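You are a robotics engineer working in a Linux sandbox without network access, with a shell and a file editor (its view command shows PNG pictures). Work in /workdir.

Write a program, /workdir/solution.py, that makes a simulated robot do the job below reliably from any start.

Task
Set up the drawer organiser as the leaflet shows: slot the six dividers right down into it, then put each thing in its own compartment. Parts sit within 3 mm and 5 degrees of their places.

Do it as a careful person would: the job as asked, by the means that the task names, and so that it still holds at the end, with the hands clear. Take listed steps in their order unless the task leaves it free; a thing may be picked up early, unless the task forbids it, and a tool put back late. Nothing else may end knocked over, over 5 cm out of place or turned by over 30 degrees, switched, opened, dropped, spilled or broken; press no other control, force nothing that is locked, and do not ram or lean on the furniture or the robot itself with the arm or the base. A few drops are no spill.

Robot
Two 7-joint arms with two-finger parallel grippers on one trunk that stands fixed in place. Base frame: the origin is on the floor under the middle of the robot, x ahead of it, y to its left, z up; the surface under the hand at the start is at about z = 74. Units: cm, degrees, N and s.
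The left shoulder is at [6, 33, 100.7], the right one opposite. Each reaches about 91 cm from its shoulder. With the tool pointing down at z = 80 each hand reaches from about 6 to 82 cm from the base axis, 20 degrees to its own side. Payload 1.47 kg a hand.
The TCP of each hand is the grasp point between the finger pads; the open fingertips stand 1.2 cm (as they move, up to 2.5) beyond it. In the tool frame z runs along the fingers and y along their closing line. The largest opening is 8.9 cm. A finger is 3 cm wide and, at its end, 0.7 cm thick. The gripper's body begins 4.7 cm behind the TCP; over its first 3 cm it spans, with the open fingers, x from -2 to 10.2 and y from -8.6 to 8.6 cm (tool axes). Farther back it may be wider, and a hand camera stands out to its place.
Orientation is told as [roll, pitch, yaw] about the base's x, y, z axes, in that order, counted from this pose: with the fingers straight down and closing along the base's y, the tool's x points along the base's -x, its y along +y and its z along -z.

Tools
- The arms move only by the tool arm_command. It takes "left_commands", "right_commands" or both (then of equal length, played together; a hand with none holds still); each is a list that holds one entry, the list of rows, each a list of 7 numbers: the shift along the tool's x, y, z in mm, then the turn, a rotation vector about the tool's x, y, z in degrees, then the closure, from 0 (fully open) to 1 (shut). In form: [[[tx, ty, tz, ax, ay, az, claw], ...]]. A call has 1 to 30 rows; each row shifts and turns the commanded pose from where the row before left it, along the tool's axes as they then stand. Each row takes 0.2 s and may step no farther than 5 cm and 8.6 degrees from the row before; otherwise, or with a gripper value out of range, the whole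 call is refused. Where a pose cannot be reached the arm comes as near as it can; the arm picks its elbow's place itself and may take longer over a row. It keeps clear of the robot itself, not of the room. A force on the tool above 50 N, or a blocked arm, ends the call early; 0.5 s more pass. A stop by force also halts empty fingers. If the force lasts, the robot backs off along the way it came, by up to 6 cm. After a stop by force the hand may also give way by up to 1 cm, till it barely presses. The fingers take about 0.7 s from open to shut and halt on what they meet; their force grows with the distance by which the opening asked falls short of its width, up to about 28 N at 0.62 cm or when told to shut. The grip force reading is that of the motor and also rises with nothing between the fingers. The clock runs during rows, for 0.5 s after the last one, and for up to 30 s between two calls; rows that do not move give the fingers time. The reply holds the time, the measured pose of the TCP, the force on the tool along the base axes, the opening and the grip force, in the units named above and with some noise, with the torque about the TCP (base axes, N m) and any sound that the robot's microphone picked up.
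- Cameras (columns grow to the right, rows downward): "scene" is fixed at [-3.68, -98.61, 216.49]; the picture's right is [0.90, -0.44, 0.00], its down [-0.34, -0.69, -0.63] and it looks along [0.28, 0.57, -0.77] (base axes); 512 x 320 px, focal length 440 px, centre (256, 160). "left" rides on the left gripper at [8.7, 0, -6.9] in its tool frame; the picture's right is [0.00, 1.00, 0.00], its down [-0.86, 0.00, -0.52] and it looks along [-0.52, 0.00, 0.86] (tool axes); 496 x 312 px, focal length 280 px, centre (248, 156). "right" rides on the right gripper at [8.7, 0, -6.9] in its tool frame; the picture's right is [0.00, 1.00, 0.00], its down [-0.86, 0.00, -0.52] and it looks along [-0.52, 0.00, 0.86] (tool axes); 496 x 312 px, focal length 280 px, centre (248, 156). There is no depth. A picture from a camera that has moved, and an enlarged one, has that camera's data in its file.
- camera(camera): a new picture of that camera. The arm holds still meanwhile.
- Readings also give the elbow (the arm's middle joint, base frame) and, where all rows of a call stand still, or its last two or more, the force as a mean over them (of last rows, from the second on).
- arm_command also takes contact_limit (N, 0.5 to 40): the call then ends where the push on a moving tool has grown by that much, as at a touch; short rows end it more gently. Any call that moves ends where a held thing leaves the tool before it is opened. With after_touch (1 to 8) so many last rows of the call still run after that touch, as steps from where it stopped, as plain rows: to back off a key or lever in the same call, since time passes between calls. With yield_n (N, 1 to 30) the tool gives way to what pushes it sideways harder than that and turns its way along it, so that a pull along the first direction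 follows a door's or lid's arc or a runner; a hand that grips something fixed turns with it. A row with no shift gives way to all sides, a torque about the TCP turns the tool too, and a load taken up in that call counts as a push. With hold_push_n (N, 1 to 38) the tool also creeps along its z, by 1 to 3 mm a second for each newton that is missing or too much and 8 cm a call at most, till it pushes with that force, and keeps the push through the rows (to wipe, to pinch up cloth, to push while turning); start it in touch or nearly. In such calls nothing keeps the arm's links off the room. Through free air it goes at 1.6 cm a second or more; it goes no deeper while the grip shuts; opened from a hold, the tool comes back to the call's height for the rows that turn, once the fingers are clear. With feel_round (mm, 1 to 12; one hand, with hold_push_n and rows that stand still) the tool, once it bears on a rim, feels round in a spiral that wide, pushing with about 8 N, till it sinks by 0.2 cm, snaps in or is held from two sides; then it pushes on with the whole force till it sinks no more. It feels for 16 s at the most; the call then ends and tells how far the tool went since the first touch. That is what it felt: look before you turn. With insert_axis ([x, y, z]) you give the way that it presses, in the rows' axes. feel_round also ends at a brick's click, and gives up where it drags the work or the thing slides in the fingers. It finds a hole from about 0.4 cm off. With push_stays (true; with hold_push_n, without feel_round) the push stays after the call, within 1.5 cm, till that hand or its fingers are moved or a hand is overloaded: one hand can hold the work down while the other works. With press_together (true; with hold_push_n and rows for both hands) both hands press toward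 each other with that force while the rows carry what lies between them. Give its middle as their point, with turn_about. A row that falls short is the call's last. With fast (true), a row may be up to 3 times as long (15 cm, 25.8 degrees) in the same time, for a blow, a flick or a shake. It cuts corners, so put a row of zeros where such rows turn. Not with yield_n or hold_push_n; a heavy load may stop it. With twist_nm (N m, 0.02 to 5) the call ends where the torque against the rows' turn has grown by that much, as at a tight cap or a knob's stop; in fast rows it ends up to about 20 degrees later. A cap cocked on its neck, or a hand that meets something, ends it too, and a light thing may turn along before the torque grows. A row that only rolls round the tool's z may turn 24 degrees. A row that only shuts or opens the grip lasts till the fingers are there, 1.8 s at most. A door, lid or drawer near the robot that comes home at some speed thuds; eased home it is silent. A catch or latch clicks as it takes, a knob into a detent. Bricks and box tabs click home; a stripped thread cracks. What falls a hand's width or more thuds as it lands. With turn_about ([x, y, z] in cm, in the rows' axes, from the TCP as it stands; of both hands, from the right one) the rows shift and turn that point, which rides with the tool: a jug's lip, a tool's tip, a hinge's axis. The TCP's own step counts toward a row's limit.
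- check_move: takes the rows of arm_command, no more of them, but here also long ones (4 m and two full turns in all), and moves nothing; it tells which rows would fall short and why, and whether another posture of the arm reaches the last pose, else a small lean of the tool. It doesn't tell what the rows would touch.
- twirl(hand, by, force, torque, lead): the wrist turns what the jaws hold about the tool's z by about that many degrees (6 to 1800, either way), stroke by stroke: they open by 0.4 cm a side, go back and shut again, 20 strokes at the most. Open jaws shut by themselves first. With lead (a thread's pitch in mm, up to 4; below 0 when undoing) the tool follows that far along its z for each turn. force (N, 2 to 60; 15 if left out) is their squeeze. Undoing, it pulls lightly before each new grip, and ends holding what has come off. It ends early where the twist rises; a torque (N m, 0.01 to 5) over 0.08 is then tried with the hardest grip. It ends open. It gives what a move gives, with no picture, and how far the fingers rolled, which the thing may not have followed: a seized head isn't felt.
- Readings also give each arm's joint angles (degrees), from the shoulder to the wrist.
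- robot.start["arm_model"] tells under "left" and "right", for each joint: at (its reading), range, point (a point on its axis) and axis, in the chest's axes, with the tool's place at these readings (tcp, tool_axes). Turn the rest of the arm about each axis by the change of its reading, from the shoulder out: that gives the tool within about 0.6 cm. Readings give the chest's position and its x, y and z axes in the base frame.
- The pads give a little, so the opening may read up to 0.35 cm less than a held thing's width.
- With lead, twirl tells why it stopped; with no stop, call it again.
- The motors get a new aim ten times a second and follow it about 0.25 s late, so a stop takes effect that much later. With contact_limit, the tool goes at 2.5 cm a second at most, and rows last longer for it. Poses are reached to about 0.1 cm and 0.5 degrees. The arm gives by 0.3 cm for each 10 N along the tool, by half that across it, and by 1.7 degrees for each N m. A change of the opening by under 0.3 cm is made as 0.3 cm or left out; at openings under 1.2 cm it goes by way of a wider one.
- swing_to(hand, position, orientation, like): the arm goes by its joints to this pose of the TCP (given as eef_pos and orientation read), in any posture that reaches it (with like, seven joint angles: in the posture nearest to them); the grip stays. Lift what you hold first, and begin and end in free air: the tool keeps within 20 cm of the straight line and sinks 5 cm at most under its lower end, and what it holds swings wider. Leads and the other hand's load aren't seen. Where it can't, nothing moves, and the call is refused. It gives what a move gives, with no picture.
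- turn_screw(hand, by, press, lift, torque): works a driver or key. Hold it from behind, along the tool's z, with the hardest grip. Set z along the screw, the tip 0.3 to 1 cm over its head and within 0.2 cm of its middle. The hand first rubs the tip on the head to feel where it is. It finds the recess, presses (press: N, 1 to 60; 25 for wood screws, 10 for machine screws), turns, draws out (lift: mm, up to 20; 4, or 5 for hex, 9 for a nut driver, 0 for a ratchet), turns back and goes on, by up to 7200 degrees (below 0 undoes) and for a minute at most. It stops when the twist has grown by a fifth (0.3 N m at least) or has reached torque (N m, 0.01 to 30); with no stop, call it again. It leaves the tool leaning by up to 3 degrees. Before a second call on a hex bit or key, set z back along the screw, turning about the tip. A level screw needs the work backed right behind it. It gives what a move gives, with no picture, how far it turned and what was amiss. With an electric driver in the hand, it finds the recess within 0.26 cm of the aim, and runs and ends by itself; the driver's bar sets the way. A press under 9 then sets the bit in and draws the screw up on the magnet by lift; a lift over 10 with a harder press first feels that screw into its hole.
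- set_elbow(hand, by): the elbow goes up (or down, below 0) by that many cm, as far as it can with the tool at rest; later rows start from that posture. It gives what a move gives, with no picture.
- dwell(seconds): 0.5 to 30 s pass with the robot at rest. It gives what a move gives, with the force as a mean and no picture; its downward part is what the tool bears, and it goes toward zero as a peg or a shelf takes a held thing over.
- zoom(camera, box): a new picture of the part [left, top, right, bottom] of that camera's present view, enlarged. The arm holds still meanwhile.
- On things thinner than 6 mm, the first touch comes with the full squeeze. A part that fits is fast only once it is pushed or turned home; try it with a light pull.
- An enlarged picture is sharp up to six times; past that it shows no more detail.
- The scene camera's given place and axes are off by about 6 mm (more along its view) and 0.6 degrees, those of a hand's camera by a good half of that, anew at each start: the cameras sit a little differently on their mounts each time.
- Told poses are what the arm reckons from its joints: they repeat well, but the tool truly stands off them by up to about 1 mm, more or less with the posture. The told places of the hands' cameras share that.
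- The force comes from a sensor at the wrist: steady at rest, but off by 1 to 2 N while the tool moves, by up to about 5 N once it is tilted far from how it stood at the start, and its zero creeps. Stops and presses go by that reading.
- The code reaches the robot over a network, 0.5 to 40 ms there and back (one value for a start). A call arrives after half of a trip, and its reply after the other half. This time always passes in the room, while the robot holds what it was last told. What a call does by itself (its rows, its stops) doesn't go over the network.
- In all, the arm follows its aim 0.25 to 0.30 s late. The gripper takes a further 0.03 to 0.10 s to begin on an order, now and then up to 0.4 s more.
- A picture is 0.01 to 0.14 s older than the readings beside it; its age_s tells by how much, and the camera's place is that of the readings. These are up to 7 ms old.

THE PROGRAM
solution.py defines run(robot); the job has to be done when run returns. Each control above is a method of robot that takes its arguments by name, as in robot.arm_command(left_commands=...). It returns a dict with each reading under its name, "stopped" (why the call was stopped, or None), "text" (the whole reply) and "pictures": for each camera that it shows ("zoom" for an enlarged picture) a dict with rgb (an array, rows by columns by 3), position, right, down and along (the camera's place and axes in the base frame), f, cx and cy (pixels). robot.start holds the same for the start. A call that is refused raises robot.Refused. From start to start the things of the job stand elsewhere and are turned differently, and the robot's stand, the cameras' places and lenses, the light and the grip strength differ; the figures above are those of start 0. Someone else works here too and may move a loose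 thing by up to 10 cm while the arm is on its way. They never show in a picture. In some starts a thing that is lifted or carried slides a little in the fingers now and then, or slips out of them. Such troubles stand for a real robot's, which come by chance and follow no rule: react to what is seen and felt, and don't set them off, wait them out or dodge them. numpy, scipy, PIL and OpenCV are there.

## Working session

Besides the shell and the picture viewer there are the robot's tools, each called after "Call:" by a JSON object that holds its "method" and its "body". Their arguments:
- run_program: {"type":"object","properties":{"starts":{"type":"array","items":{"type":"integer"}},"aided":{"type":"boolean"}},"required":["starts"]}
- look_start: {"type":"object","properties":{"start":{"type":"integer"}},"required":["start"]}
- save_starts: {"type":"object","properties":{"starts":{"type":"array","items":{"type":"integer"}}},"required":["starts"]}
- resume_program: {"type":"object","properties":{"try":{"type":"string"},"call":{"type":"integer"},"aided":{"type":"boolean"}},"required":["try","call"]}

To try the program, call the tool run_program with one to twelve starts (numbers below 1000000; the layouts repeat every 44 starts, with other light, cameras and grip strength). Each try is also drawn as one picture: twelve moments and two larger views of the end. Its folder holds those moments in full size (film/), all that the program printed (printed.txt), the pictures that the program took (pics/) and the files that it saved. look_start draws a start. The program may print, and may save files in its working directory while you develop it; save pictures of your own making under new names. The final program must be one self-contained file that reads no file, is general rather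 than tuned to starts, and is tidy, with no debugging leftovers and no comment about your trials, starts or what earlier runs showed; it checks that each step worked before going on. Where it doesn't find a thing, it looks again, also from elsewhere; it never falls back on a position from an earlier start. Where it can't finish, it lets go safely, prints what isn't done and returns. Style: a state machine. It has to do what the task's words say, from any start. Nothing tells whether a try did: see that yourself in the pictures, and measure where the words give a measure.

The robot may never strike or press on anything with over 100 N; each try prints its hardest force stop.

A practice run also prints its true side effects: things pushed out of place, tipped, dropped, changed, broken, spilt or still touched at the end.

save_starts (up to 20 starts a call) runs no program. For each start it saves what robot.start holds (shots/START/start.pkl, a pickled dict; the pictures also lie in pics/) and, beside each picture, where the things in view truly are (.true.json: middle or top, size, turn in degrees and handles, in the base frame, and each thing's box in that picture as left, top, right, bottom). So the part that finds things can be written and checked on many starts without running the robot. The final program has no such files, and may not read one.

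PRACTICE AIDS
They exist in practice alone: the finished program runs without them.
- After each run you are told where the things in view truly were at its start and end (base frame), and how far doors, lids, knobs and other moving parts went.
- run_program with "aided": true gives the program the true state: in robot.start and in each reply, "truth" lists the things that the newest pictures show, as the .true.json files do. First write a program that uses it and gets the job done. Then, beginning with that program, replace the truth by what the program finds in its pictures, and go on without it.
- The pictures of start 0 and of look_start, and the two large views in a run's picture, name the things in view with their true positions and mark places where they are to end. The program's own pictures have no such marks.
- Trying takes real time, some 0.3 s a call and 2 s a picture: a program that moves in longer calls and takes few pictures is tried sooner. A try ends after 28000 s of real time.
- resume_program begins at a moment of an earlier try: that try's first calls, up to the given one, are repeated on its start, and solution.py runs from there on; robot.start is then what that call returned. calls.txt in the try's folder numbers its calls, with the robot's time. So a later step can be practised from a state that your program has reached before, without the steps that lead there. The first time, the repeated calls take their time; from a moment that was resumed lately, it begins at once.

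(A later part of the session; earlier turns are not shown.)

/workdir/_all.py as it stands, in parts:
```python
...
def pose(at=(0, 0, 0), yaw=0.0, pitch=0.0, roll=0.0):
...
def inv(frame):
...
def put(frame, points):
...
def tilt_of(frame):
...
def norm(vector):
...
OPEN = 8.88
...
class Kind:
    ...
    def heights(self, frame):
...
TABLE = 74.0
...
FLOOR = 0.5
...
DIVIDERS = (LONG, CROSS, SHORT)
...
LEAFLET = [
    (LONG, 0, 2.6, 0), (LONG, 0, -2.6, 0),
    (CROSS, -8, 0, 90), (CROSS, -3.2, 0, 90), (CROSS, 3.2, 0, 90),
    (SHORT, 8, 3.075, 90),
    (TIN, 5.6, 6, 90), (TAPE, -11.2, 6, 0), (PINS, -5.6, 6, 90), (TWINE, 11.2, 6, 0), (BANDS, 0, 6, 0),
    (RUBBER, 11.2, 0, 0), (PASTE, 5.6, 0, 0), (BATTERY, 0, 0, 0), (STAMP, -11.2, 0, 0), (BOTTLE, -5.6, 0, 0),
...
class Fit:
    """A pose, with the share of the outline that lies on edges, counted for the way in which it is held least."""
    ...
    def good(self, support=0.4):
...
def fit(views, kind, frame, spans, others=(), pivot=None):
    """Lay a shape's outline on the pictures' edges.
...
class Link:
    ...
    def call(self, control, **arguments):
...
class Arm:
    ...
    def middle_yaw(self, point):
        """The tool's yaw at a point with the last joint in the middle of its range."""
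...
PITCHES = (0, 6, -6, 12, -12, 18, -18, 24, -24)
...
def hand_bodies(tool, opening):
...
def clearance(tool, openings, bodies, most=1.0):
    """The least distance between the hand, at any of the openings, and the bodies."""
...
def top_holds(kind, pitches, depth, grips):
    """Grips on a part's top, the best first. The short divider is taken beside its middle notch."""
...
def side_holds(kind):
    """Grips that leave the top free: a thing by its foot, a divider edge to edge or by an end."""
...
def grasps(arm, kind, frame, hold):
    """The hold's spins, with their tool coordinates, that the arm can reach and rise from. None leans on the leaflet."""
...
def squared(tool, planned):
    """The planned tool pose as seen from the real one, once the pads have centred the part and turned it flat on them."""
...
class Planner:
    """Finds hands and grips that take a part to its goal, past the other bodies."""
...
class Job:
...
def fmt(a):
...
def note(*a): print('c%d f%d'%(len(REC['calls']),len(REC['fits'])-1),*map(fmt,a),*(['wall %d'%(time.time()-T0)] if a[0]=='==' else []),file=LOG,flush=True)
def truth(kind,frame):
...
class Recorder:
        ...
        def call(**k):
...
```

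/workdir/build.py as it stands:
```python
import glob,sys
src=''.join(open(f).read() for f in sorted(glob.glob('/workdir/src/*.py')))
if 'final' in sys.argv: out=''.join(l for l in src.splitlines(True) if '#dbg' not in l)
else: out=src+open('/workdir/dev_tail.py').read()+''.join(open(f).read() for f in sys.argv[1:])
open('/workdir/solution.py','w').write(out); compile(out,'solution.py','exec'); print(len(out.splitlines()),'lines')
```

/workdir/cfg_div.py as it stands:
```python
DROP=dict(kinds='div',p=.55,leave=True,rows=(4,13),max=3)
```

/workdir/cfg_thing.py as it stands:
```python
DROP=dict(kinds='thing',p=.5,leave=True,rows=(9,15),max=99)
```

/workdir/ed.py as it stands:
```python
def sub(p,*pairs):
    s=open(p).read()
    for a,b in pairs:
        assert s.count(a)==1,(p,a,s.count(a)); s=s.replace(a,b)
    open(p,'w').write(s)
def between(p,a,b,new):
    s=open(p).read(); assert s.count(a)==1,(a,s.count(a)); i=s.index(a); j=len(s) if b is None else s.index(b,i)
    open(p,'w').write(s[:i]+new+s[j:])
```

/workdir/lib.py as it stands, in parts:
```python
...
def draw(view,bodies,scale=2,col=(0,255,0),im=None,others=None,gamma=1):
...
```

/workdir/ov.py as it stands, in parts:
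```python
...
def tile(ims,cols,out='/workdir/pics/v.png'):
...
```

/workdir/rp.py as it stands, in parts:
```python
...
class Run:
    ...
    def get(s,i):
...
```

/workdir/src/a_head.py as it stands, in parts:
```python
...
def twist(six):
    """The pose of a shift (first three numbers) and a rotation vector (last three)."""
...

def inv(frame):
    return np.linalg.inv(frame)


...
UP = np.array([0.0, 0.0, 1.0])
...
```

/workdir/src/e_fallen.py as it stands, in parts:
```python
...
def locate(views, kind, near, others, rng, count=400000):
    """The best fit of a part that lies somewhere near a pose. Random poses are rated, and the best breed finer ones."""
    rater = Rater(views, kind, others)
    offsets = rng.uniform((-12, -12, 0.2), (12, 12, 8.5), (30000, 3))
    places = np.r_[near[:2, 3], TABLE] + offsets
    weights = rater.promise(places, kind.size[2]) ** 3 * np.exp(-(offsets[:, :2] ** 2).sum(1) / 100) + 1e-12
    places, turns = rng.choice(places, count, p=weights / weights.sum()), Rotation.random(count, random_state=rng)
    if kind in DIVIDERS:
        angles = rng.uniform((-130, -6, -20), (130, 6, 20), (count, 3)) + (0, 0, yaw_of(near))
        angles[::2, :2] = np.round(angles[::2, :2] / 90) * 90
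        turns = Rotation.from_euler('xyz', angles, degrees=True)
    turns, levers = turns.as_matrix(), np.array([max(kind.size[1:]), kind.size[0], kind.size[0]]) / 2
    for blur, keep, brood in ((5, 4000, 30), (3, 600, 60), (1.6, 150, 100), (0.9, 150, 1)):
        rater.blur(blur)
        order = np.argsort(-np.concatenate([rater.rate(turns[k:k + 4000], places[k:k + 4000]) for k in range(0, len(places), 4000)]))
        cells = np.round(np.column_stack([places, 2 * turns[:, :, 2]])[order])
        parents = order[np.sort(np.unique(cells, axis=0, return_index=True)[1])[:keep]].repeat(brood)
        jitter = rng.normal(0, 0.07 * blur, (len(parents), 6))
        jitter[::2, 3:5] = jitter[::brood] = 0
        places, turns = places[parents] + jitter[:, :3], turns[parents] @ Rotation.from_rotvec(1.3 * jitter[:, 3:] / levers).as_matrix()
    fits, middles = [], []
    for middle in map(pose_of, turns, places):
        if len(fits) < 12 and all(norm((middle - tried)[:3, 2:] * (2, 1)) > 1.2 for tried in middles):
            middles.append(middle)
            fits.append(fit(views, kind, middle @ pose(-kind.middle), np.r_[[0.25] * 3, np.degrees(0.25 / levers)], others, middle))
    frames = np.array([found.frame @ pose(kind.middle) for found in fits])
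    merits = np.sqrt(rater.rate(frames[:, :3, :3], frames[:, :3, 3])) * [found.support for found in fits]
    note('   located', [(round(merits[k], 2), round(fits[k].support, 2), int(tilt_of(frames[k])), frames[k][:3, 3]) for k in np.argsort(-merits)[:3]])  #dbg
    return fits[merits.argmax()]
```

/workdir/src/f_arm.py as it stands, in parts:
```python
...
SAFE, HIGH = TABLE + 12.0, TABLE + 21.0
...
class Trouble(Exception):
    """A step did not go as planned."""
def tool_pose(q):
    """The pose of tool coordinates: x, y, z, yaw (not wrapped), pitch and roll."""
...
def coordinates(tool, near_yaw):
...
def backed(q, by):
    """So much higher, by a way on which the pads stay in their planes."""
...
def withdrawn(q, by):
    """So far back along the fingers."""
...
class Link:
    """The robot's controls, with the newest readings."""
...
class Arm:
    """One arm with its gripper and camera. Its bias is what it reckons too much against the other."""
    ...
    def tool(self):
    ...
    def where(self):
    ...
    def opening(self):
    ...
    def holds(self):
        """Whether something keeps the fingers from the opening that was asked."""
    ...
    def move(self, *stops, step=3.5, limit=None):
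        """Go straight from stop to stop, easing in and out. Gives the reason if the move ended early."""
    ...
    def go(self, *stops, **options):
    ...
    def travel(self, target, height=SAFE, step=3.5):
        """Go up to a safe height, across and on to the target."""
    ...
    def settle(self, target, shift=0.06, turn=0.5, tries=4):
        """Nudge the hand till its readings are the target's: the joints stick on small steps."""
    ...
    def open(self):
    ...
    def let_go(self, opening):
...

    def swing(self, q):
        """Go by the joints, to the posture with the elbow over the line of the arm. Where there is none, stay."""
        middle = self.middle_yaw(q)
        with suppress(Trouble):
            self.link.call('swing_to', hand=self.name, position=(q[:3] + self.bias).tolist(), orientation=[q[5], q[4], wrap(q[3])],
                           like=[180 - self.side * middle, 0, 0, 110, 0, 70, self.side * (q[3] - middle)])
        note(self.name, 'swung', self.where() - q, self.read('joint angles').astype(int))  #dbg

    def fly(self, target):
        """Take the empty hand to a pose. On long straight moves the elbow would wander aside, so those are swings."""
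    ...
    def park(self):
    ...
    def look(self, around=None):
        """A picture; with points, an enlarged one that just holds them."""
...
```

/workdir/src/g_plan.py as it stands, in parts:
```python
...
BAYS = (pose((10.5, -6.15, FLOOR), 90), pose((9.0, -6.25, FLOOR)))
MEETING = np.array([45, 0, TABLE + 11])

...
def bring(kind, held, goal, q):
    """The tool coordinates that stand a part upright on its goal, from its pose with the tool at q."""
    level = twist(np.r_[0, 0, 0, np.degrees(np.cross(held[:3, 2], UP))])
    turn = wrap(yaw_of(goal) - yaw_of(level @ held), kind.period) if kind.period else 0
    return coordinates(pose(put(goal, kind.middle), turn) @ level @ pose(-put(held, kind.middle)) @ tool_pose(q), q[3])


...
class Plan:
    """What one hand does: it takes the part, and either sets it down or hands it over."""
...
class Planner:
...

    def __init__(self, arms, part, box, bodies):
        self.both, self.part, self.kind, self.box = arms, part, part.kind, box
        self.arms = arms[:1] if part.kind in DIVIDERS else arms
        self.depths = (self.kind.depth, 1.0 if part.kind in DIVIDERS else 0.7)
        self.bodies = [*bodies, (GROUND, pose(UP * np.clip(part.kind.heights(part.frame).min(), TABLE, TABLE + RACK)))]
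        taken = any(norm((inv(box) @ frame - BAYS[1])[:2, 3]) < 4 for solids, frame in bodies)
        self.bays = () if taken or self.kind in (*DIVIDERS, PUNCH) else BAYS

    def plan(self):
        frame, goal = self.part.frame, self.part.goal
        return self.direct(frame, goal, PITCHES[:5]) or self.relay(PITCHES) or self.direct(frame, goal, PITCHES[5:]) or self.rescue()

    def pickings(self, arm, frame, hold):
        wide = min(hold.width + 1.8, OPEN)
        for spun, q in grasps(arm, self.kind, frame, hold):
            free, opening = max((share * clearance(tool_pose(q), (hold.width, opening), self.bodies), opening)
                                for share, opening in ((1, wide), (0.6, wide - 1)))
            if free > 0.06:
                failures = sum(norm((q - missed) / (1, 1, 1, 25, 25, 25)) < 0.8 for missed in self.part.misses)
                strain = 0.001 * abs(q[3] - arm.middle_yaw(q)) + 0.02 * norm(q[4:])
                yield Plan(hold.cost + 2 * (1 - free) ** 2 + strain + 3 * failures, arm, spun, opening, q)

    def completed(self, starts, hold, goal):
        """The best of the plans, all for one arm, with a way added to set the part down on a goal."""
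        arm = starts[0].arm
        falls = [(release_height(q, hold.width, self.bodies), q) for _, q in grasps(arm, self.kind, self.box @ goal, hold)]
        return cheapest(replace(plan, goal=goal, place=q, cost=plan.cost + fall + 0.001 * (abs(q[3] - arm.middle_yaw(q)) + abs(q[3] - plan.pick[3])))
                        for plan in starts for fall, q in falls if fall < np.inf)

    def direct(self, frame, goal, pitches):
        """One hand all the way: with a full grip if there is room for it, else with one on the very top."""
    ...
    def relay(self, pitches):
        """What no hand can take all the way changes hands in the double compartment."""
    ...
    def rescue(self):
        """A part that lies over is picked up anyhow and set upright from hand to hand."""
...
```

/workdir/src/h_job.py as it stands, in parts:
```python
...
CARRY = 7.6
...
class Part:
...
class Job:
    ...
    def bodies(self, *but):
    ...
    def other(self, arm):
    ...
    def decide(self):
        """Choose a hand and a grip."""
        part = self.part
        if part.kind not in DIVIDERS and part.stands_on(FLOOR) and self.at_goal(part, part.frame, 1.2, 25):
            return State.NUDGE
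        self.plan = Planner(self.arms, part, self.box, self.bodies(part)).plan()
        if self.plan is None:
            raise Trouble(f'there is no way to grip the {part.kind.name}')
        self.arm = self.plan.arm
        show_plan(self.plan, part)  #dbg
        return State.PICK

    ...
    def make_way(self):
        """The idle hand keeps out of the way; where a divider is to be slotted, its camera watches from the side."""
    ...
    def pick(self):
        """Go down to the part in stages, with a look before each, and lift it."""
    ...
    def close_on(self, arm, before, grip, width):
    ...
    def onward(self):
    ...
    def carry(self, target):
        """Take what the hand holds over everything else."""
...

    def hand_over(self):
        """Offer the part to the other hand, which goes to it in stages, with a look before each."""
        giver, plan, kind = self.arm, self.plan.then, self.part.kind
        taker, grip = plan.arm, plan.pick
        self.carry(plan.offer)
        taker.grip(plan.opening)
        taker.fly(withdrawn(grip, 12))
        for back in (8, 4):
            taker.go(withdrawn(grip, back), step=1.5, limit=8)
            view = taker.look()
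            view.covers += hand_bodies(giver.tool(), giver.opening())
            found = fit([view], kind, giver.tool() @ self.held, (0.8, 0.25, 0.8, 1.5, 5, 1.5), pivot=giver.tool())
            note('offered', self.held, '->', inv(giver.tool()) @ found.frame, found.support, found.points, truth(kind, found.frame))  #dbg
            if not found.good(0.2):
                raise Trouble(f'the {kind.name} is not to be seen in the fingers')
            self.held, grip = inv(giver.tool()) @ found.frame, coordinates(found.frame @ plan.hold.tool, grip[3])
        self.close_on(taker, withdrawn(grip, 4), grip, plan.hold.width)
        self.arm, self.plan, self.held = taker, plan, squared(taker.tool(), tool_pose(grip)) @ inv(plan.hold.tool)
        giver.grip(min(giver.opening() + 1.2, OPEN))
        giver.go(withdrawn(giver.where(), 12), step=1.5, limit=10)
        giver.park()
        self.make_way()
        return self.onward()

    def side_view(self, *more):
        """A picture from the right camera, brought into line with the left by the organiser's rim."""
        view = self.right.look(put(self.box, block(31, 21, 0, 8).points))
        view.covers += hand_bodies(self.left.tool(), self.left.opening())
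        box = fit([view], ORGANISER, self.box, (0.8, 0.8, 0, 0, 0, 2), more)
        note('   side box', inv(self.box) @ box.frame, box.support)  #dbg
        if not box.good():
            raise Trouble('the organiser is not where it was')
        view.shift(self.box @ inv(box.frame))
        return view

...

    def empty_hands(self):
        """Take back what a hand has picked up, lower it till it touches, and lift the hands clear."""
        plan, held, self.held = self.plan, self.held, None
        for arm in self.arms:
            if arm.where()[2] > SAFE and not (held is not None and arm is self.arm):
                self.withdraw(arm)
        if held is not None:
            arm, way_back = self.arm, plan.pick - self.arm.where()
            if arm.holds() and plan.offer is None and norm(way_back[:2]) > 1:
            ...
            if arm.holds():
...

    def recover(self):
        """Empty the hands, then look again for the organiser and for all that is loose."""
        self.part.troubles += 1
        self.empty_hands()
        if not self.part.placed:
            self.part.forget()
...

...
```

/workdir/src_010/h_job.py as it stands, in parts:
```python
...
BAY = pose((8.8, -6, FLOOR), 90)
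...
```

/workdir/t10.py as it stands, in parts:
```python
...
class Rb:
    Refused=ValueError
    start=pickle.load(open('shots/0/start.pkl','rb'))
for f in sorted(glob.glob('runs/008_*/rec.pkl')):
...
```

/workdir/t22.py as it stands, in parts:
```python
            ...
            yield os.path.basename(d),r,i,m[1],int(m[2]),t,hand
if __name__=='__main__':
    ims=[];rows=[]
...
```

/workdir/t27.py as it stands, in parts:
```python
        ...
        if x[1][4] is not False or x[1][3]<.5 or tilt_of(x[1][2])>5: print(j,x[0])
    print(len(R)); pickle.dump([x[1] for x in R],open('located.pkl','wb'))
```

```bash
cd /workdir; python - <<'E'
from ed import *
between('src/h_job.py','    def hand_over(self):','    def side_view(self','''    def take_over(self, plan):
        """The other hand goes to the offered part in stages, with a look before each, and grips it."""
        giver, taker, grip, kind = self.arm, plan.arm, plan.pick, self.part.kind
        taker.grip(plan.opening)
        taker.fly(withdrawn(grip, 12))
        for back in (8, 4):
            taker.go(withdrawn(grip, back), step=1.5, limit=8)
            view = taker.look()
            view.covers += hand_bodies(giver.tool(), giver.opening())
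            found = fit([view], kind, giver.tool() @ self.held, (0.8, 0.25, 0.8, 1.5, 5, 1.5), pivot=giver.tool())
            note('offered', self.held, '->', inv(giver.tool()) @ found.frame, found.support, found.points, truth(kind, found.frame))  #dbg
            if not found.good(0.2):
                raise Trouble(f'the {kind.name} is not to be seen in the fingers')
            self.held, grip = inv(giver.tool()) @ found.frame, coordinates(found.frame @ plan.hold.tool, grip[3])
        self.close_on(taker, withdrawn(grip, 4), grip, plan.hold.width)
        self.arm, self.plan, self.held = taker, plan, squared(taker.tool(), tool_pose(grip)) @ inv(plan.hold.tool)

    def hand_over(self):
        """Pass the part to the other hand. Whichever hand is without it afterwards backs away."""
        self.carry(self.plan.then.offer)
        try:
            self.take_over(self.plan.then)
        finally:
            self.other(self.arm).back_away()
        self.make_way()
        return self.onward()

''')
between('src/h_job.py','    def empty_hands(self):','    def recover(self','''    def take_back(self):
        """Bring a part back to where it was picked up and lower it till it touches. A lost one lies a little way back."""
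        arm, plan = self.arm, self.plan
        way_back = (plan.pick - arm.where())[:3] * (1, 1, 0)
        if arm.holds() and plan.offer is None and norm(way_back) > 1:
            with suppress(Trouble):
                arm.travel(backed(plan.pick, CARRY), max(plan.pick[2] + CARRY, arm.where()[2]), step=2.5)
                arm.settle(backed(plan.pick, CARRY))
        if arm.holds():
            lowest = self.part.kind.heights(arm.tool() @ self.held).min()
            arm.move(backed(arm.where(), TABLE - lowest), step=0.5, limit=4)
            way_back *= 0
        self.part.last, self.held = pose(3 * way_back / max(3, norm(way_back))) @ arm.tool() @ self.held, None

    def empty_hands(self):
        if self.held is not None:
            self.take_back()
        for arm in self.arms:
            if arm.holds() or arm.where()[2] < SAFE - 0.5:
                arm.let_go(min(arm.opening() + 0.8, OPEN))

''')
sub('src/h_job.py',('''        with suppress(Trouble):
            self.empty_hands()
        self.empty_hands()
''','''        self.empty_hands()
'''))
sub('src/f_arm.py',('''    def swing(self, q):''','''    def back_away(self):
        self.grip(min(self.opening() + 1.2, OPEN))
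        self.go(withdrawn(self.where(), 12), step=1.5, limit=10)
        self.park()

    def swing(self, q):'''))
E
cat > t28.py <<'E'
from t22 import *
from multiprocessing import Pool
import pickle
cv2.setNumThreads(1)
L=pickle.load(open('located.pkl','rb'))
class R: 
    start=pickle.load(open('shots/0/start.pkl','rb'))
def one(j):
    name,i,frame,sup,bad=L[j]; g=Run(name).get(i); kind=g['kind']
    link=Link(R); arms=Arm(link,'left'),Arm(link,'right')
    box=g['others'][0][1]; u,v,turn=[p[1:] for p in LEAFLET if p[0] is kind][-1]
    if kind in DIVIDERS:
        for k,u,v,turn in LEAFLET:
            if k is kind and not any(norm((f-box@pose((u,v,FLOOR)))[:3,3])<.3 and s is kind.solids for s,f in g['others']): break
    part=Part(kind,pose((u,v,FLOOR),turn),frame)
    t0=time.time(); p=Planner(arms,part,box,g['others']).plan(); dt=time.time()-t0
    txt='%d %s:%d %s t%.0f z%.1f %s %.1fs '%(j,name[9:],i,kind.name[:9],tilt_of(frame),put(frame,kind.middle)[2]-74,fmt(put(inv(box),put(frame,kind.middle))[:2]),dt)
    if p is None: txt+='NONE'
    while p:
        txt+=' > %s w%.1f %s'%(p.arm.name[0],p.hold.width,np.round(p.pick[3:]).astype(int))+(' BAY'*(p.goal is not None and p.goal is not part.goal)); p=p.then
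    return txt
if __name__=='__main__':
    sel=[j for j in range(len(L))] if len(sys.argv)<2 else eval(sys.argv[1])
    for t in Pool(2).imap(one,sel): print(t,flush=True)
E
export OMP_NUM_THREADS=1 OPENBLAS_NUM_THREADS=1; time timeout 550 python t28.py
```

```text
0 0:20 long divi t0 z3.2 [-34.43 3.43] 0.1s  > l w0.4 [177   0   0]
1 0:35 cross div t88 z2.0 [-27.73 2.90] 0.0s NONE
2 11:20 long divi t0 z2.0 [-35.58 4.10] 0.1s  > l w0.4 [182   0   0]
3 11:25 long divi t0 z3.1 [-37.73 3.76] 0.0s  > l w0.4 [179   0   0]
4 11:29 cross div t0 z3.1 [-23.24 4.23] 0.0s  > l w0.4 [182   0   0]
5 13:41 cross div t85 z0.2 [-18.50 0.84] 0.0s NONE
6 16:20 long divi t92 z3.7 [-26.54 3.73] 0.2s  > l w2.8 [169   0  -2] > r w0.4 [-180    0  -45] > l w0.4 [90 45  0]
7 16:47 cross div t1 z4.9 [-25.69 3.61] 0.0s  > l w0.4 [181   0   1]
8 17:20 long divi t90 z3.6 [-27.72 4.30] 0.2s  > l w2.8 [169   0   0] > r w0.4 [-180    0  -45] > l w0.4 [90 45  0]
9 17:40 cross div t0 z3.0 [-31.17 5.06] 0.0s  > l w0.4 [181   0   0]
10 2:20 long divi t0 z3.1 [-30.24 7.57] 0.0s  > l w0.4 [178   0   0]
11 2:65 cross div t10 z1.4 [-15.21 4.61] 0.1s NONE
12 2:70 short div t0 z2.0 [-18.22 7.21] 0.0s  > l w0.4 [180   0   0]
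13 4:20 long divi t0 z3.1 [-30.67 4.25] 0.1s NONE
14 4:25 long divi t0 z2.0 [-35.83 4.80] 0.0s  > l w0.4 [180   0   0]
15 4:36 cross div t0 z3.1 [-18.67 3.67] 0.1s NONE
16 6:41 cross div t32 z2.3 [-29.20 2.98] 0.0s  > l w0.4 [179   0  32]
17 6:45 cross div t0 z2.1 [-26.80 3.06] 0.0s  > l w0.4 [179   0   0]
18 9:20 long divi t0 z2.0 [-34.53 7.51] 0.1s  > l w0.4 [180   0   0]
19 9:35 cross div t0 z2.0 [-28.13 7.24] 0.0s  > l w0.4 [180   0   0]
20 9:39 cross div t5 z2.0 [-27.98 7.20] 0.0s  > l w0.4 [180   0   5]
21 0:96 stamp tin t6 z4.8 [3.37 8.98] 1.5s  > r w3.7 [-175    6    2]
22 0:108 drawing p t90 z3.2 [-10.16 13.96] 4.0s  > l w3.6 [179   0   0] > r w3.6 [-270  -45    0]
23 0:125 block rub t0 z1.5 [33.59 8.59] 1.0s  > r w3.6 [-107    0    0]
24 0:129 paste pot t4 z2.8 [-0.68 0.27] 2.5s  > l w3.6 [167  -1  -4]
25 0:144 correctio t120 z3.0 [-5.45 6.19] 2.4s  > l w3.2 [151  -5  -5] > r w1.9 [-270  -58    0]
26 0:148 staple bo t9 z2.6 [6.14 14.71] 0.7s  > r w3.6 [-143   -7   -6]
27 0:152 paper cli t1 z2.4 [25.86 -8.60] 2.1s  > r w5.2 [-165    0    1]
28 0:156 memo cube t91 z3.1 [27.89 -2.08] 2.1s  > r w5.1 [-125    1    0] > l w5.1 [180   0  45]
29 0:160 hole punc t0 z7.3 [16.35 2.59] 0.2s  > r w4.8 [-142    0    0]
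30 0:168 battery c t98 z3.9 [19.80 -3.62] 0.8s  > r w3.0 [-149    8  -13] > l w3.0 [270 -45   0]
31 11:96 stamp tin t15 z2.3 [0.58 15.51] 0.7s  > r w3.7 [-181   -9    1]
32 11:108 drawing p t123 z3.3 [-9.77 12.20] 3.3s  > l w3.6 [179   8   0] > r w5.6 [-180    0  -58]
33 11:120 rubber ba t83 z2.9 [24.58 6.81] 9.1s  > r w5.2 [-123    7  -29] > l w5.2 [215 -30  35]
34 11:132 paste pot t33 z2.9 [-5.97 12.52] 2.8s  > r w3.6 [-180   21   -1]
35 11:136 battery c t0 z3.0 [22.48 -2.95] 0.1s  > r w3.0 [-96   0   0]
36 11:148 correctio t64 z4.8 [1.67 13.11] 2.1s  > l w3.2 [162   7  38] > r w1.9 [-270  -38    0]
37 11:152 staple bo t18 z2.5 [8.00 13.78] 0.7s  > r w3.6 [-161   11    6]
38 11:172 hole punc t32 z5.1 [17.06 2.49] 0.2s  > r w4.8 [-139   26  -19]
39 13:120 drawing p t1 z2.1 [-17.20 16.11] 0.6s  > l w5.6 [96 -1  0]
40 13:124 twine spo t0 z5.9 [14.68 2.29] 0.6s  > l w5.0 [144   0   0]
41 13:160 correctio t18 z4.3 [-0.19 11.46] 1.9s  > l w1.9 [178  18  -1]
42 13:172 paper cli t86 z3.1 [22.40 -1.04] 16.5s  > l w5.2 [114  -4   1] > r w5.2 [-180    0  -45]
43 13:178 hole punc t2 z3.3 [21.19 8.16] 0.3s  > l w4.8 [157   1  -2]
44 13:190 battery c t1 z3.0 [27.08 -5.43] 0.1s  > l w3.0 [99  0 -1]
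45 13:194 memo cube t0 z2.6 [32.22 3.80] 0.2s  > l w5.1 [180  12   0]
46 16:96 stamp tin t88 z4.3 [6.10 4.27] 4.1s NONE
47 16:100 washi tap t77 z2.8 [16.53 11.14] 22.3s  > r w5.2 [-43 -13   6] > l w5.2 [180   0  45]
48 16:104 drawing p t114 z3.6 [-8.62 11.86] 3.3s  > l w3.6 [180  -1   0] > r w5.6 [-180    0  -58]
49 16:108 twine spo t13 z3.2 [20.97 -1.05] 3.7s  > l w5.0 [134  -9  -9]
50 16:112 rubber ba t75 z5.8 [6.10 7.71] 7.4s  > r w5.2 [-172   15    2] > l w5.2 [215 -30  35]
51 16:116 block rub t1 z5.6 [32.93 8.87] 0.9s  > r w3.6 [-115    0    1]
52 16:120 paste pot t87 z2.2 [0.39 6.52] 3.5s NONE
53 16:124 battery c t91 z3.2 [25.63 -4.51] 1.2s  > r w3.0 [-129   -1    0] > l w3.0 [270 -45   0]
54 16:136 correctio t32 z4.1 [-6.43 4.17] 1.5s  > l w1.9 [148  26  20]
55 16:140 staple bo t130 z7.6 [4.55 5.11] 2.8s  > r w5.6 [-90 -15  -4] > l w3.6 [180   0  58]
56 16:144 paper cli t1 z2.4 [35.76 -3.96] 1.5s  > r w5.2 [-175    1    0]
57 16:148 memo cube t0 z2.5 [24.30 4.04] 0.5s  > l w5.1 [159   0   0]
58 16:152 hole punc t45 z6.3 [11.95 -1.23] 0.2s  > r w4.8 [-124  -19   42]
59 18:117 drawing p t89 z3.2 [-11.83 14.93] 2.9s  > l w3.6 [165   1   0] > r w3.6 [-270  -45    0]
60 18:146 paste pot t24 z3.6 [-3.53 11.79] 3.0s  > l w3.6 [176  12  -3]
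61 18:180 paper cli t1 z2.4 [35.84 -3.78] 4.8s  > r w5.2 [-137    0    1]
62 2:128 twine spo t69 z3.2 [19.75 3.25] 7.8s  > l w5.0 [91 -4 -6] > r w5.0 [-270  -39    0]
63 2:148 paste pot t86 z1.7 [11.50 12.81] 2.7s NONE
64 2:152 battery c t0 z3.0 [25.31 -2.48] 0.1s  > l w3.0 [81  0  0]
65 2:172 staple bo t3 z5.2 [4.62 6.85] 1.0s  > l w3.6 [180   3   0]
66 2:184 memo cube t91 z3.0 [24.37 2.96] 2.4s  > r w5.1 [-88  -1   0] > l w5.1 [270 -45   0]
67 4:101 stamp tin t0 z1.6 [3.41 18.89] 0.4s  > l w5.7 [103   0   0]
68 4:129 twine spo t7 z5.9 [13.79 3.26] 1.7s  > l w5.0 [155   3   6]
69 4:141 block rub t1 z1.5 [35.52 17.11] 1.0s  > r w3.6 [-79   0  -1]
70 4:145 paste pot t1 z7.7 [0.53 7.62] 0.2s  > l w3.6 [167  -1  -1]
71 4:149 battery c t1 z3.0 [26.41 -3.06] 0.1s  > r w3.0 [-100    0    0]
72 4:153 address s t112 z2.5 [35.61 -2.02] 1.1s  > r w3.8 [-176   -3    0] > l w2.6 [90 58  0]
73 4:157 correctio t42 z3.5 [4.29 11.54] 1.4s  > l w1.9 [183  29   2]
74 4:161 staple bo t16 z2.5 [6.16 6.24] 5.7s NONE
75 4:165 paper cli t85 z2.9 [38.98 -6.21] 8.4s  > r w5.2 [-172   -5    0] > l w5.2 [180   0  45]
76 4:177 hole punc t43 z5.3 [16.29 2.30] 0.2s  > r w4.8 [-127   37  -24]
77 9:96 stamp tin t1 z4.4 [5.18 4.04] 1.7s  > r w3.7 [-157    1    0]
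78 9:140 block rub t0 z5.6 [28.32 7.68] 1.3s  > r w3.6 [-97   0   0]
79 9:144 paste pot t43 z2.7 [-6.36 12.95] 1.9s  > l w3.6 [175  31  -3]
80 9:158 correctio t91 z1.6 [-2.65 11.83] 2.0s NONE
real	1m26.648s
user	2m48.965s
sys	0m1.357s
```

```bash
cd /workdir; cat > t29.py <<'E'
from t28 import *
ims=[]
for j in eval(sys.argv[1]):
    name,i,frame,sup,bad=L[j]; g=Run(name).get(i); kind=g['kind']
    link=Link(R); arms=Arm(link,'left'),Arm(link,'right'); box=g['others'][0][1]
    P=Planner(arms,Part(kind,pose(),frame),box,g['others'])
    best=[]
    for arm in P.arms:
        for hold in side_holds(kind)+top_holds(kind,PITCHES,kind.depth,kind.grips):
            for sp,q in grasps(arm,kind,frame,hold):
                best.append((clearance(tool_pose(q),(hold.width,hold.width+.8),P.bodies),arm.name,hold.width,fmt(q),[ (n,round(c,2)) for n,b in enumerate(P.bodies) if (c:=clearance(tool_pose(q),(hold.width,hold.width+.8),[b]))<.1]))
    print(j,kind.name,fmt(frame),len(best),'low',kind.heights(frame).min()); [print('   ',b) for b in sorted(best,key=lambda b:-b[0])[:3]]
    v=g['views'][2]; im=draw(v,[(kind.solids,frame)],1,others=v.covers+g['others']); im=draw(v,g['others'],1,col=(255,0,255),im=im); cv2.putText(im,str(j),(3,14),0,.5,(255,255,0)); ims.append(im)
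tile(ims,3)
E
export OMP_NUM_THREADS=1; python t29.py "[1,5,13,15,46,52,63,74,80]"
```

```text
1 cross divider <48.98 31.26 75.91|-87.6 0.0 0.04> 6 low 75.70688226613257
    (np.float64(-0.07109672587078181), 'left', 2.8, '[51.49 32.56 78.36 180.04 -0.05 -2.43]', [(2, np.float64(-0.07))])
    (np.float64(-0.07471388259204731), 'left', 2.8, '[48.99 32.56 78.36 180.04 -0.05 -2.43]', [(2, np.float64(-0.07))])
    (np.float64(-0.07833103931330926), 'left', 2.8, '[46.49 32.56 78.37 180.04 -0.05 -2.43]', [(2, np.float64(-0.08))])
5 cross divider <57.35 30.91 74.12|-85.1 -0.0 -2.98> 6 low 73.91423372126913
    (np.float64(-0.018851778789994), 'left', 2.8, '[59.91 31.97 76.62 177.02 0.04 -4.85]', [(0, np.float64(-0.01)), (6, np.float64(-0.02))])
    (np.float64(-0.020422163553746486), 'left', 2.8, '[57.41 32.10 76.62 177.02 0.04 -4.85]', [(0, np.float64(-0.02)), (6, np.float64(-0.02))])
    (np.float64(-0.028128329718461575), 'left', 2.8, '[54.92 32.23 76.62 177.02 0.04 -4.85]', [(0, np.float64(-0.03)), (6, np.float64(-0.02))])
13 long divider <53.91 48.51 75.70|0.2 -0.1 -1.81> 9 low 75.68779418965728
    (np.float64(-0.18265611047997227), 'left', 0.4, '[54.66 48.48 79.03 178.24 -17.95 -0.18]', [(2, np.float64(-0.18))])
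    (np.float64(-0.18452347297883592), 'left', 0.4, '[54.41 48.49 79.10 178.22 -11.95 -0.17]', [(2, np.float64(-0.18))])
    (np.float64(-0.1857763145803844), 'left', 0.4, '[54.16 48.49 79.14 178.21 -5.95 -0.17]', [(2, np.float64(-0.19))])
15 cross divider <53.06 36.54 75.68|0.3 -0.1 -0.20> 9 low 75.66450018667454
    (np.float64(-0.06626021827662926), 'left', 0.4, '[53.05 36.52 79.13 179.80 0.10 -0.26]', [(3, np.float64(-0.07))])
    (np.float64(-0.06692921384962319), 'left', 0.4, '[52.80 36.52 79.12 179.78 6.10 -0.26]', [(3, np.float64(-0.07))])
    (np.float64(-0.06745153836040602), 'left', 0.4, '[52.54 36.53 79.08 179.75 12.10 -0.26]', [(3, np.float64(-0.07))])
46 stamp tin <49.91 1.50 78.25|87.3 -37.1 -88.24> 36 low 75.26110623228887
    (np.float64(-0.08243188550532105), 'right', 5.7, '[49.49 3.27 80.61 0.14 2.14 -37.16]', [(5, np.float64(-0.08))])
    (np.float64(-0.08243188550532193), 'left', 5.7, '[49.49 3.27 80.61 0.14 2.14 -37.16]', [(5, np.float64(-0.08))])
    (np.float64(-0.08243188550532193), 'right', 5.7, '[49.49 3.27 80.61 -179.86 -2.14 37.16]', [(5, np.float64(-0.08))])
52 paste pot <48.48 7.16 76.02|-1.4 -86.5 -178.67> 120 low 74.33030495579877
    (np.float64(-0.16490700626887894), 'left', 3.6, '[49.78 8.12 77.77 -0.12 -3.48 -29.91]', [(4, np.float64(-0.16)), (5, np.float64(-0.14)), (14, np.float64(-0.12))])
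    (np.float64(-0.16490700626887894), 'right', 3.6, '[49.78 8.12 77.77 -0.12 -3.48 -29.91]', [(4, np.float64(-0.16)), (5, np.float64(-0.14)), (14, np.float64(-0.12))])
    (np.float64(-0.16490700626888072), 'left', 3.6, '[49.78 8.12 77.77 179.88 3.48 29.91]', [(4, np.float64(-0.16)), (5, np.float64(-0.14)), (14, np.float64(-0.12))])
63 paste pot <63.52 -9.18 75.56|29.2 -85.7 -156.43> 50 low 73.87497078197093
    (np.float64(-0.37690029924605994), 'right', 3.6, '[65.01 -8.70 77.35 -127.12 3.79 -27.87]', [(0, np.float64(-0.38)), (14, np.float64(-0.14)), (15, np.float64(-0.18)), (19, np.float64(-0.16))])
    (np.float64(-0.37859615344017783), 'left', 3.6, '[63.84 -7.92 77.31 225.27 -20.06 18.23]', [(0, np.float64(-0.38)), (19, np.float64(-0.14))])
    (np.float64(-0.37859615344017783), 'left', 3.6, '[63.84 -7.92 77.31 45.27 20.06 -18.23]', [(0, np.float64(-0.38)), (19, np.float64(-0.14))])
74 staple box <55.10 11.97 74.89|-15.5 1.2 177.64> 67 low 74.35017102680736
    (np.float64(-0.181641615325902), 'left', 3.6, '[53.98 10.83 79.12 170.77 24.30 -17.10]', [(5, np.float64(-0.06)), (6, np.float64(-0.18))])
    (np.float64(-0.181641615325902), 'right', 3.6, '[53.98 10.83 79.12 -189.23 24.30 -17.10]', [(5, np.float64(-0.06)), (6, np.float64(-0.18))])
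    (np.float64(-0.181641615325902), 'right', 3.6, '[53.98 10.83 79.12 -9.23 -24.30 17.10]', [(5, np.float64(-0.06)), (6, np.float64(-0.18))])
80 correction fluid bottle <65.27 10.32 75.66|-91.4 5.2 13.41> 64 low 73.96745037103113
    (np.float64(-0.39054393619048966), 'left', 3.2, '[65.55 11.79 77.28 292.78 -24.78 -22.34]', [(0, np.float64(-0.39)), (7, np.float64(-0.23)), (16, np.float64(-0.28))])
    (np.float64(-0.39054393619048966), 'left', 3.2, '[65.55 11.79 77.28 112.78 24.78 22.34]', [(0, np.float64(-0.39)), (16, np.float64(-0.28))])
    (np.float64(-0.3908558399941455), 'left', 3.2, '[64.84 10.86 77.38 288.03 23.19 10.68]', [(0, np.float64(-0.39)), (10, np.float64(-0.2))])
```

View /workdir/pics/v.png

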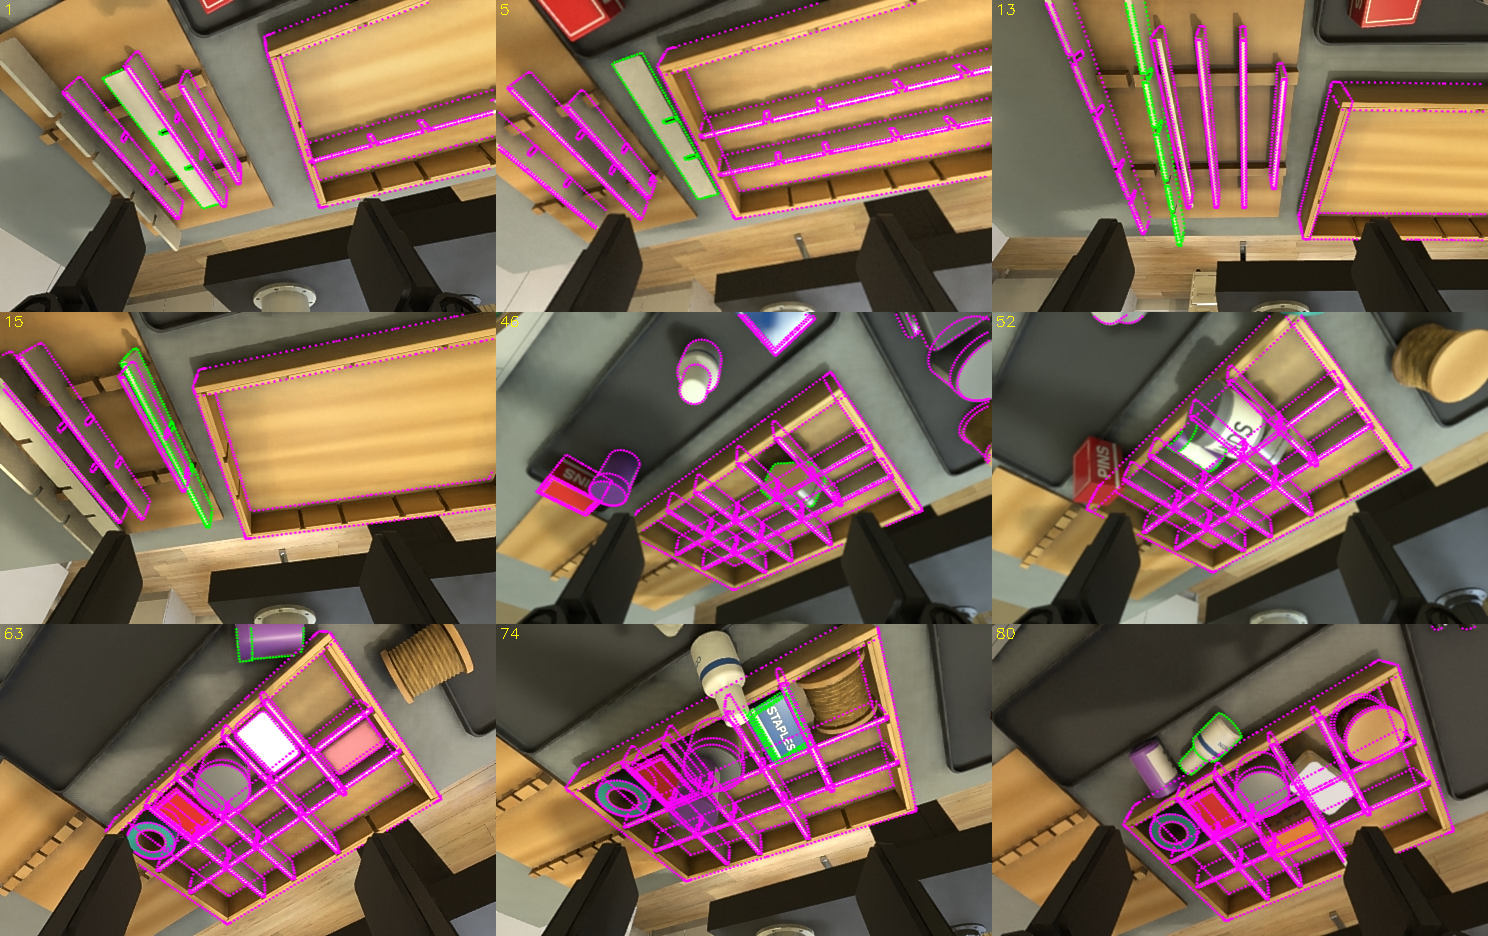

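```bash
cd /workdir; python - <<'E'
from ed import *
between('src/g_plan.py','    def plan(self):','    def completed(self','''    def plan(self):
        frame, goal = self.part.frame, self.part.goal
        return self.direct(frame, goal, PITCHES[:5]) or self.relay(PITCHES) or self.direct(frame, goal, PITCHES[5:]) or self.rescue()

    def pickings(self, arm, frame, hold):
        openings = {min(hold.width + play, OPEN): share for play, share in self.plays.items()}
        for spun, q in grasps(arm, self.kind, frame, hold):
            free, opening = max((share * clearance(tool_pose(q), (hold.width, opening), self.bodies), opening)
                                for opening, share in openings.items())
            if free > 0.06:
                failures = sum(norm((q - missed) / (1, 1, 1, 25, 25, 25)) < 0.8 for missed in self.part.misses)
                strain = 0.001 * abs(q[3] - arm.middle_yaw(q)) + 0.02 * norm(q[4:])
                yield Plan(hold.cost + 2 * (1 - free) ** 2 + strain + 3 * failures, arm, spun, opening, q)

''')
sub('src/g_plan.py',('''    def __init__(self, arms, part, box, bodies):
        self.both, self.part, self.kind, self.box = arms, part, part.kind, box
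''','''    def __init__(self, arms, part, box, bodies, plays):
        self.both, self.part, self.kind, self.box, self.plays = arms, part, part.kind, box, plays
'''),('''MEETING = ''','''# By how much the fingers open past a part's width, and what the room round them then counts for.
ROOMY, TIGHT = {1.8: 1.0, 0.8: 0.6}, {0.36: 1.0}
MEETING = '''))
sub('src/h_job.py',('''        self.plan = Planner(self.arms, part, self.box, self.bodies(part)).plan()
''','''        plans = (Planner(self.arms, part, self.box, self.bodies(part), plays).plan() for plays in (ROOMY, TIGHT))
        self.plan = next(filter(None, plans), None)
'''))
sub('src/e_fallen.py',('''    return fits[merits.argmax()]
''','''    return levelled(views, kind, fits[merits.argmax()], others)


def levelled(views, kind, found, others):
    """A part that seems to lie nearly flat on a face is taken to do so, if that fits about as well."""
    rise, middle = found.frame[2, :3], pose(put(found.frame, kind.middle))
    upward = found.frame[:3, :3] @ np.round(0.505 * rise)
    flat = middle @ righting(upward) @ inv(middle) @ found.frame
    flat = fit(views, kind, flat, (0.2, 0.2, 0.2, 0, 0, 2), others, middle) if upward.any() else found
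    return flat if flat.support > 0.9 * found.support else found
'''))
sub('src/a_head.py',('''def inv(frame):''','''def righting(way):
    """The turn that makes a nearly upright way upright."""
    return twist(np.r_[0, 0, 0, np.degrees(np.cross(way, UP))])


def inv(frame):'''))
sub('src/g_plan.py',('''    level = twist(np.r_[0, 0, 0, np.degrees(np.cross(held[:3, 2], UP))])
''','''    level = righting(held[:3, 2])
'''))
sub('t28.py',("p=Planner(arms,part,box,g['others']).plan()","part.frame=frame=levelled(g['views'],kind,Fit(frame,sup,99),g['others']).frame; p=Planner(arms,part,box,g['others'],ROOMY).plan() or Planner(arms,part,box,g['others'],TIGHT).plan()"))
E
export OMP_NUM_THREADS=1; python t28.py "[1,5,6,8,11,13,15,16,20,21,24,26,46,52,63,65,68,74,80]"
```

```text
1 0:35 cross div t90 z2.0 [-27.75 2.90] 0.2s NONE
5 13:41 cross div t90 z0.2 [-18.54 0.84] 0.3s  > l w2.8 [177   0   0] > r w0.4 [-180    0  -45] > l w0.4 [270 -45   0]
6 16:20 long divi t90 z3.7 [-26.54 3.73] 0.4s  > l w2.8 [169   0   0] > r w0.4 [-180    0  -45] > l w0.4 [90 45  0]
8 17:20 long divi t90 z3.6 [-27.72 4.30] 0.6s  > l w2.8 [169   0   0] > r w0.4 [-180    0  -45] > l w0.4 [90 45  0]
11 2:65 cross div t10 z1.4 [-15.21 4.61] 0.1s NONE
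13 4:20 long divi t0 z3.1 [-30.66 4.25] 0.5s  > l w0.4 [178   0   0]
15 4:36 cross div t0 z3.1 [-18.67 3.67] 0.3s  > l w0.4 [180   0   0]
16 6:41 cross div t32 z2.3 [-29.20 2.98] 0.1s  > l w0.4 [179   0  32]
20 9:39 cross div t0 z2.0 [-28.10 7.22] 0.3s  > l w0.4 [180   0   0]
21 0:96 stamp tin t6 z4.8 [3.37 8.98] 2.2s  > r w3.7 [-175    6    2]
24 0:129 paste pot t0 z2.8 [-0.69 0.26] 2.9s  > r w3.6 [-133    0    0]
26 0:148 staple bo t9 z2.6 [6.14 14.71] 0.8s  > r w3.6 [-143   -7   -6]
46 16:96 stamp tin t88 z4.3 [6.10 4.27] 9.3s NONE
52 16:120 paste pot t87 z2.2 [0.39 6.52] 5.6s NONE
63 2:148 paste pot t90 z1.8 [11.47 12.82] 4.2s NONE
65 2:172 staple bo t0 z5.1 [4.61 6.83] 1.7s  > l w3.6 [181   0   0]
68 4:129 twine spo t7 z5.9 [13.79 3.26] 1.9s  > l w5.0 [155   3   6]
74 4:161 staple bo t16 z2.5 [6.16 6.24] 7.9s NONE
80 9:158 correctio t90 z1.5 [-2.63 11.84] 3.8s NONE
```

```bash
cd /workdir; python - <<'E'
from ed import *
sub('src/e_fallen.py',('''    upward = found.frame[:3, :3] @ np.round(0.505 * rise)
    flat = middle @ righting(upward) @ inv(middle) @ found.frame
    flat = fit(views, kind, flat, (0.2, 0.2, 0.2, 0, 0, 2), others, middle) if upward.any() else found
''','''    if np.abs(rise).max() < 0.99:
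        return found
    turn = righting(found.frame[:3, :3] @ np.round(rise))
    flat = fit(views, kind, middle @ turn @ inv(middle) @ found.frame, (0.2, 0.2, 0.2, 0, 0, 2), others, middle)
'''))
E
cp tail_drop.py tail_drop_old.py
cat > tail_drop.py <<'E'

# forced drops (practice only)
MAXCALLS=2200; MAXWALL=3600
_carry=Job.carry
def carry(self,target):
    part,arm=self.part,self.arm
    if not hasattr(self,'drng'):
        self.drng=np.random.default_rng(int(abs(self.box[0,3])*1e6)%2**31); self.ndrop=0
    if not hasattr(part,'dropped') and self.plan.then is None:
        part.dropped=False
        if (part.kind in DIVIDERS)==(DROP['kinds']=='div') and self.drng.random()<DROP['p'] and self.ndrop<DROP['max']:
            part.dropped=True; self.ndrop+=1; k=int(self.drng.integers(*DROP['rows'])); call=arm.link.call
            def dropping(control,**a):
                del arm.link.call
                key=f'{arm.name}_commands'; rows=a[key][0]; kk=min(k,len(rows)-4)
                rows=[r[:6]+[r[6] if i<kk-1 else max(0,r[6]-1.7/OPEN)] for i,r in enumerate(rows[:kk+2])]+[[0]*6+[max(0,arm.claw-1.7/OPEN)]]
                call(control,**{key:[rows]}); r=dict(call(control,**{key:[[[0]*6+[arm.claw]]*4]})); r['stopped']=f'forced drop in row {kk}'
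                note('DROPPED',part.kind.name,'row',k)
                return r
            arm.link.call=dropping
    return _carry(self,target)
Job.carry=carry
if DROP['kinds']=='div':
    _find=Job.find
    def find(self):
        if self.part.kind not in DIVIDERS: raise SystemError('enough')
        return _find(self)
    Job.find=find
E
echo "DROP=dict(kinds='thing',p=.3,rows=(10,15),max=4)" > cfg_thing.py
echo "DROP=dict(kinds='div',p=.5,rows=(6,13),max=2)" > cfg_div.py
python build.py cfg_thing.py tail_drop.py
```

```text
1807 lines
```

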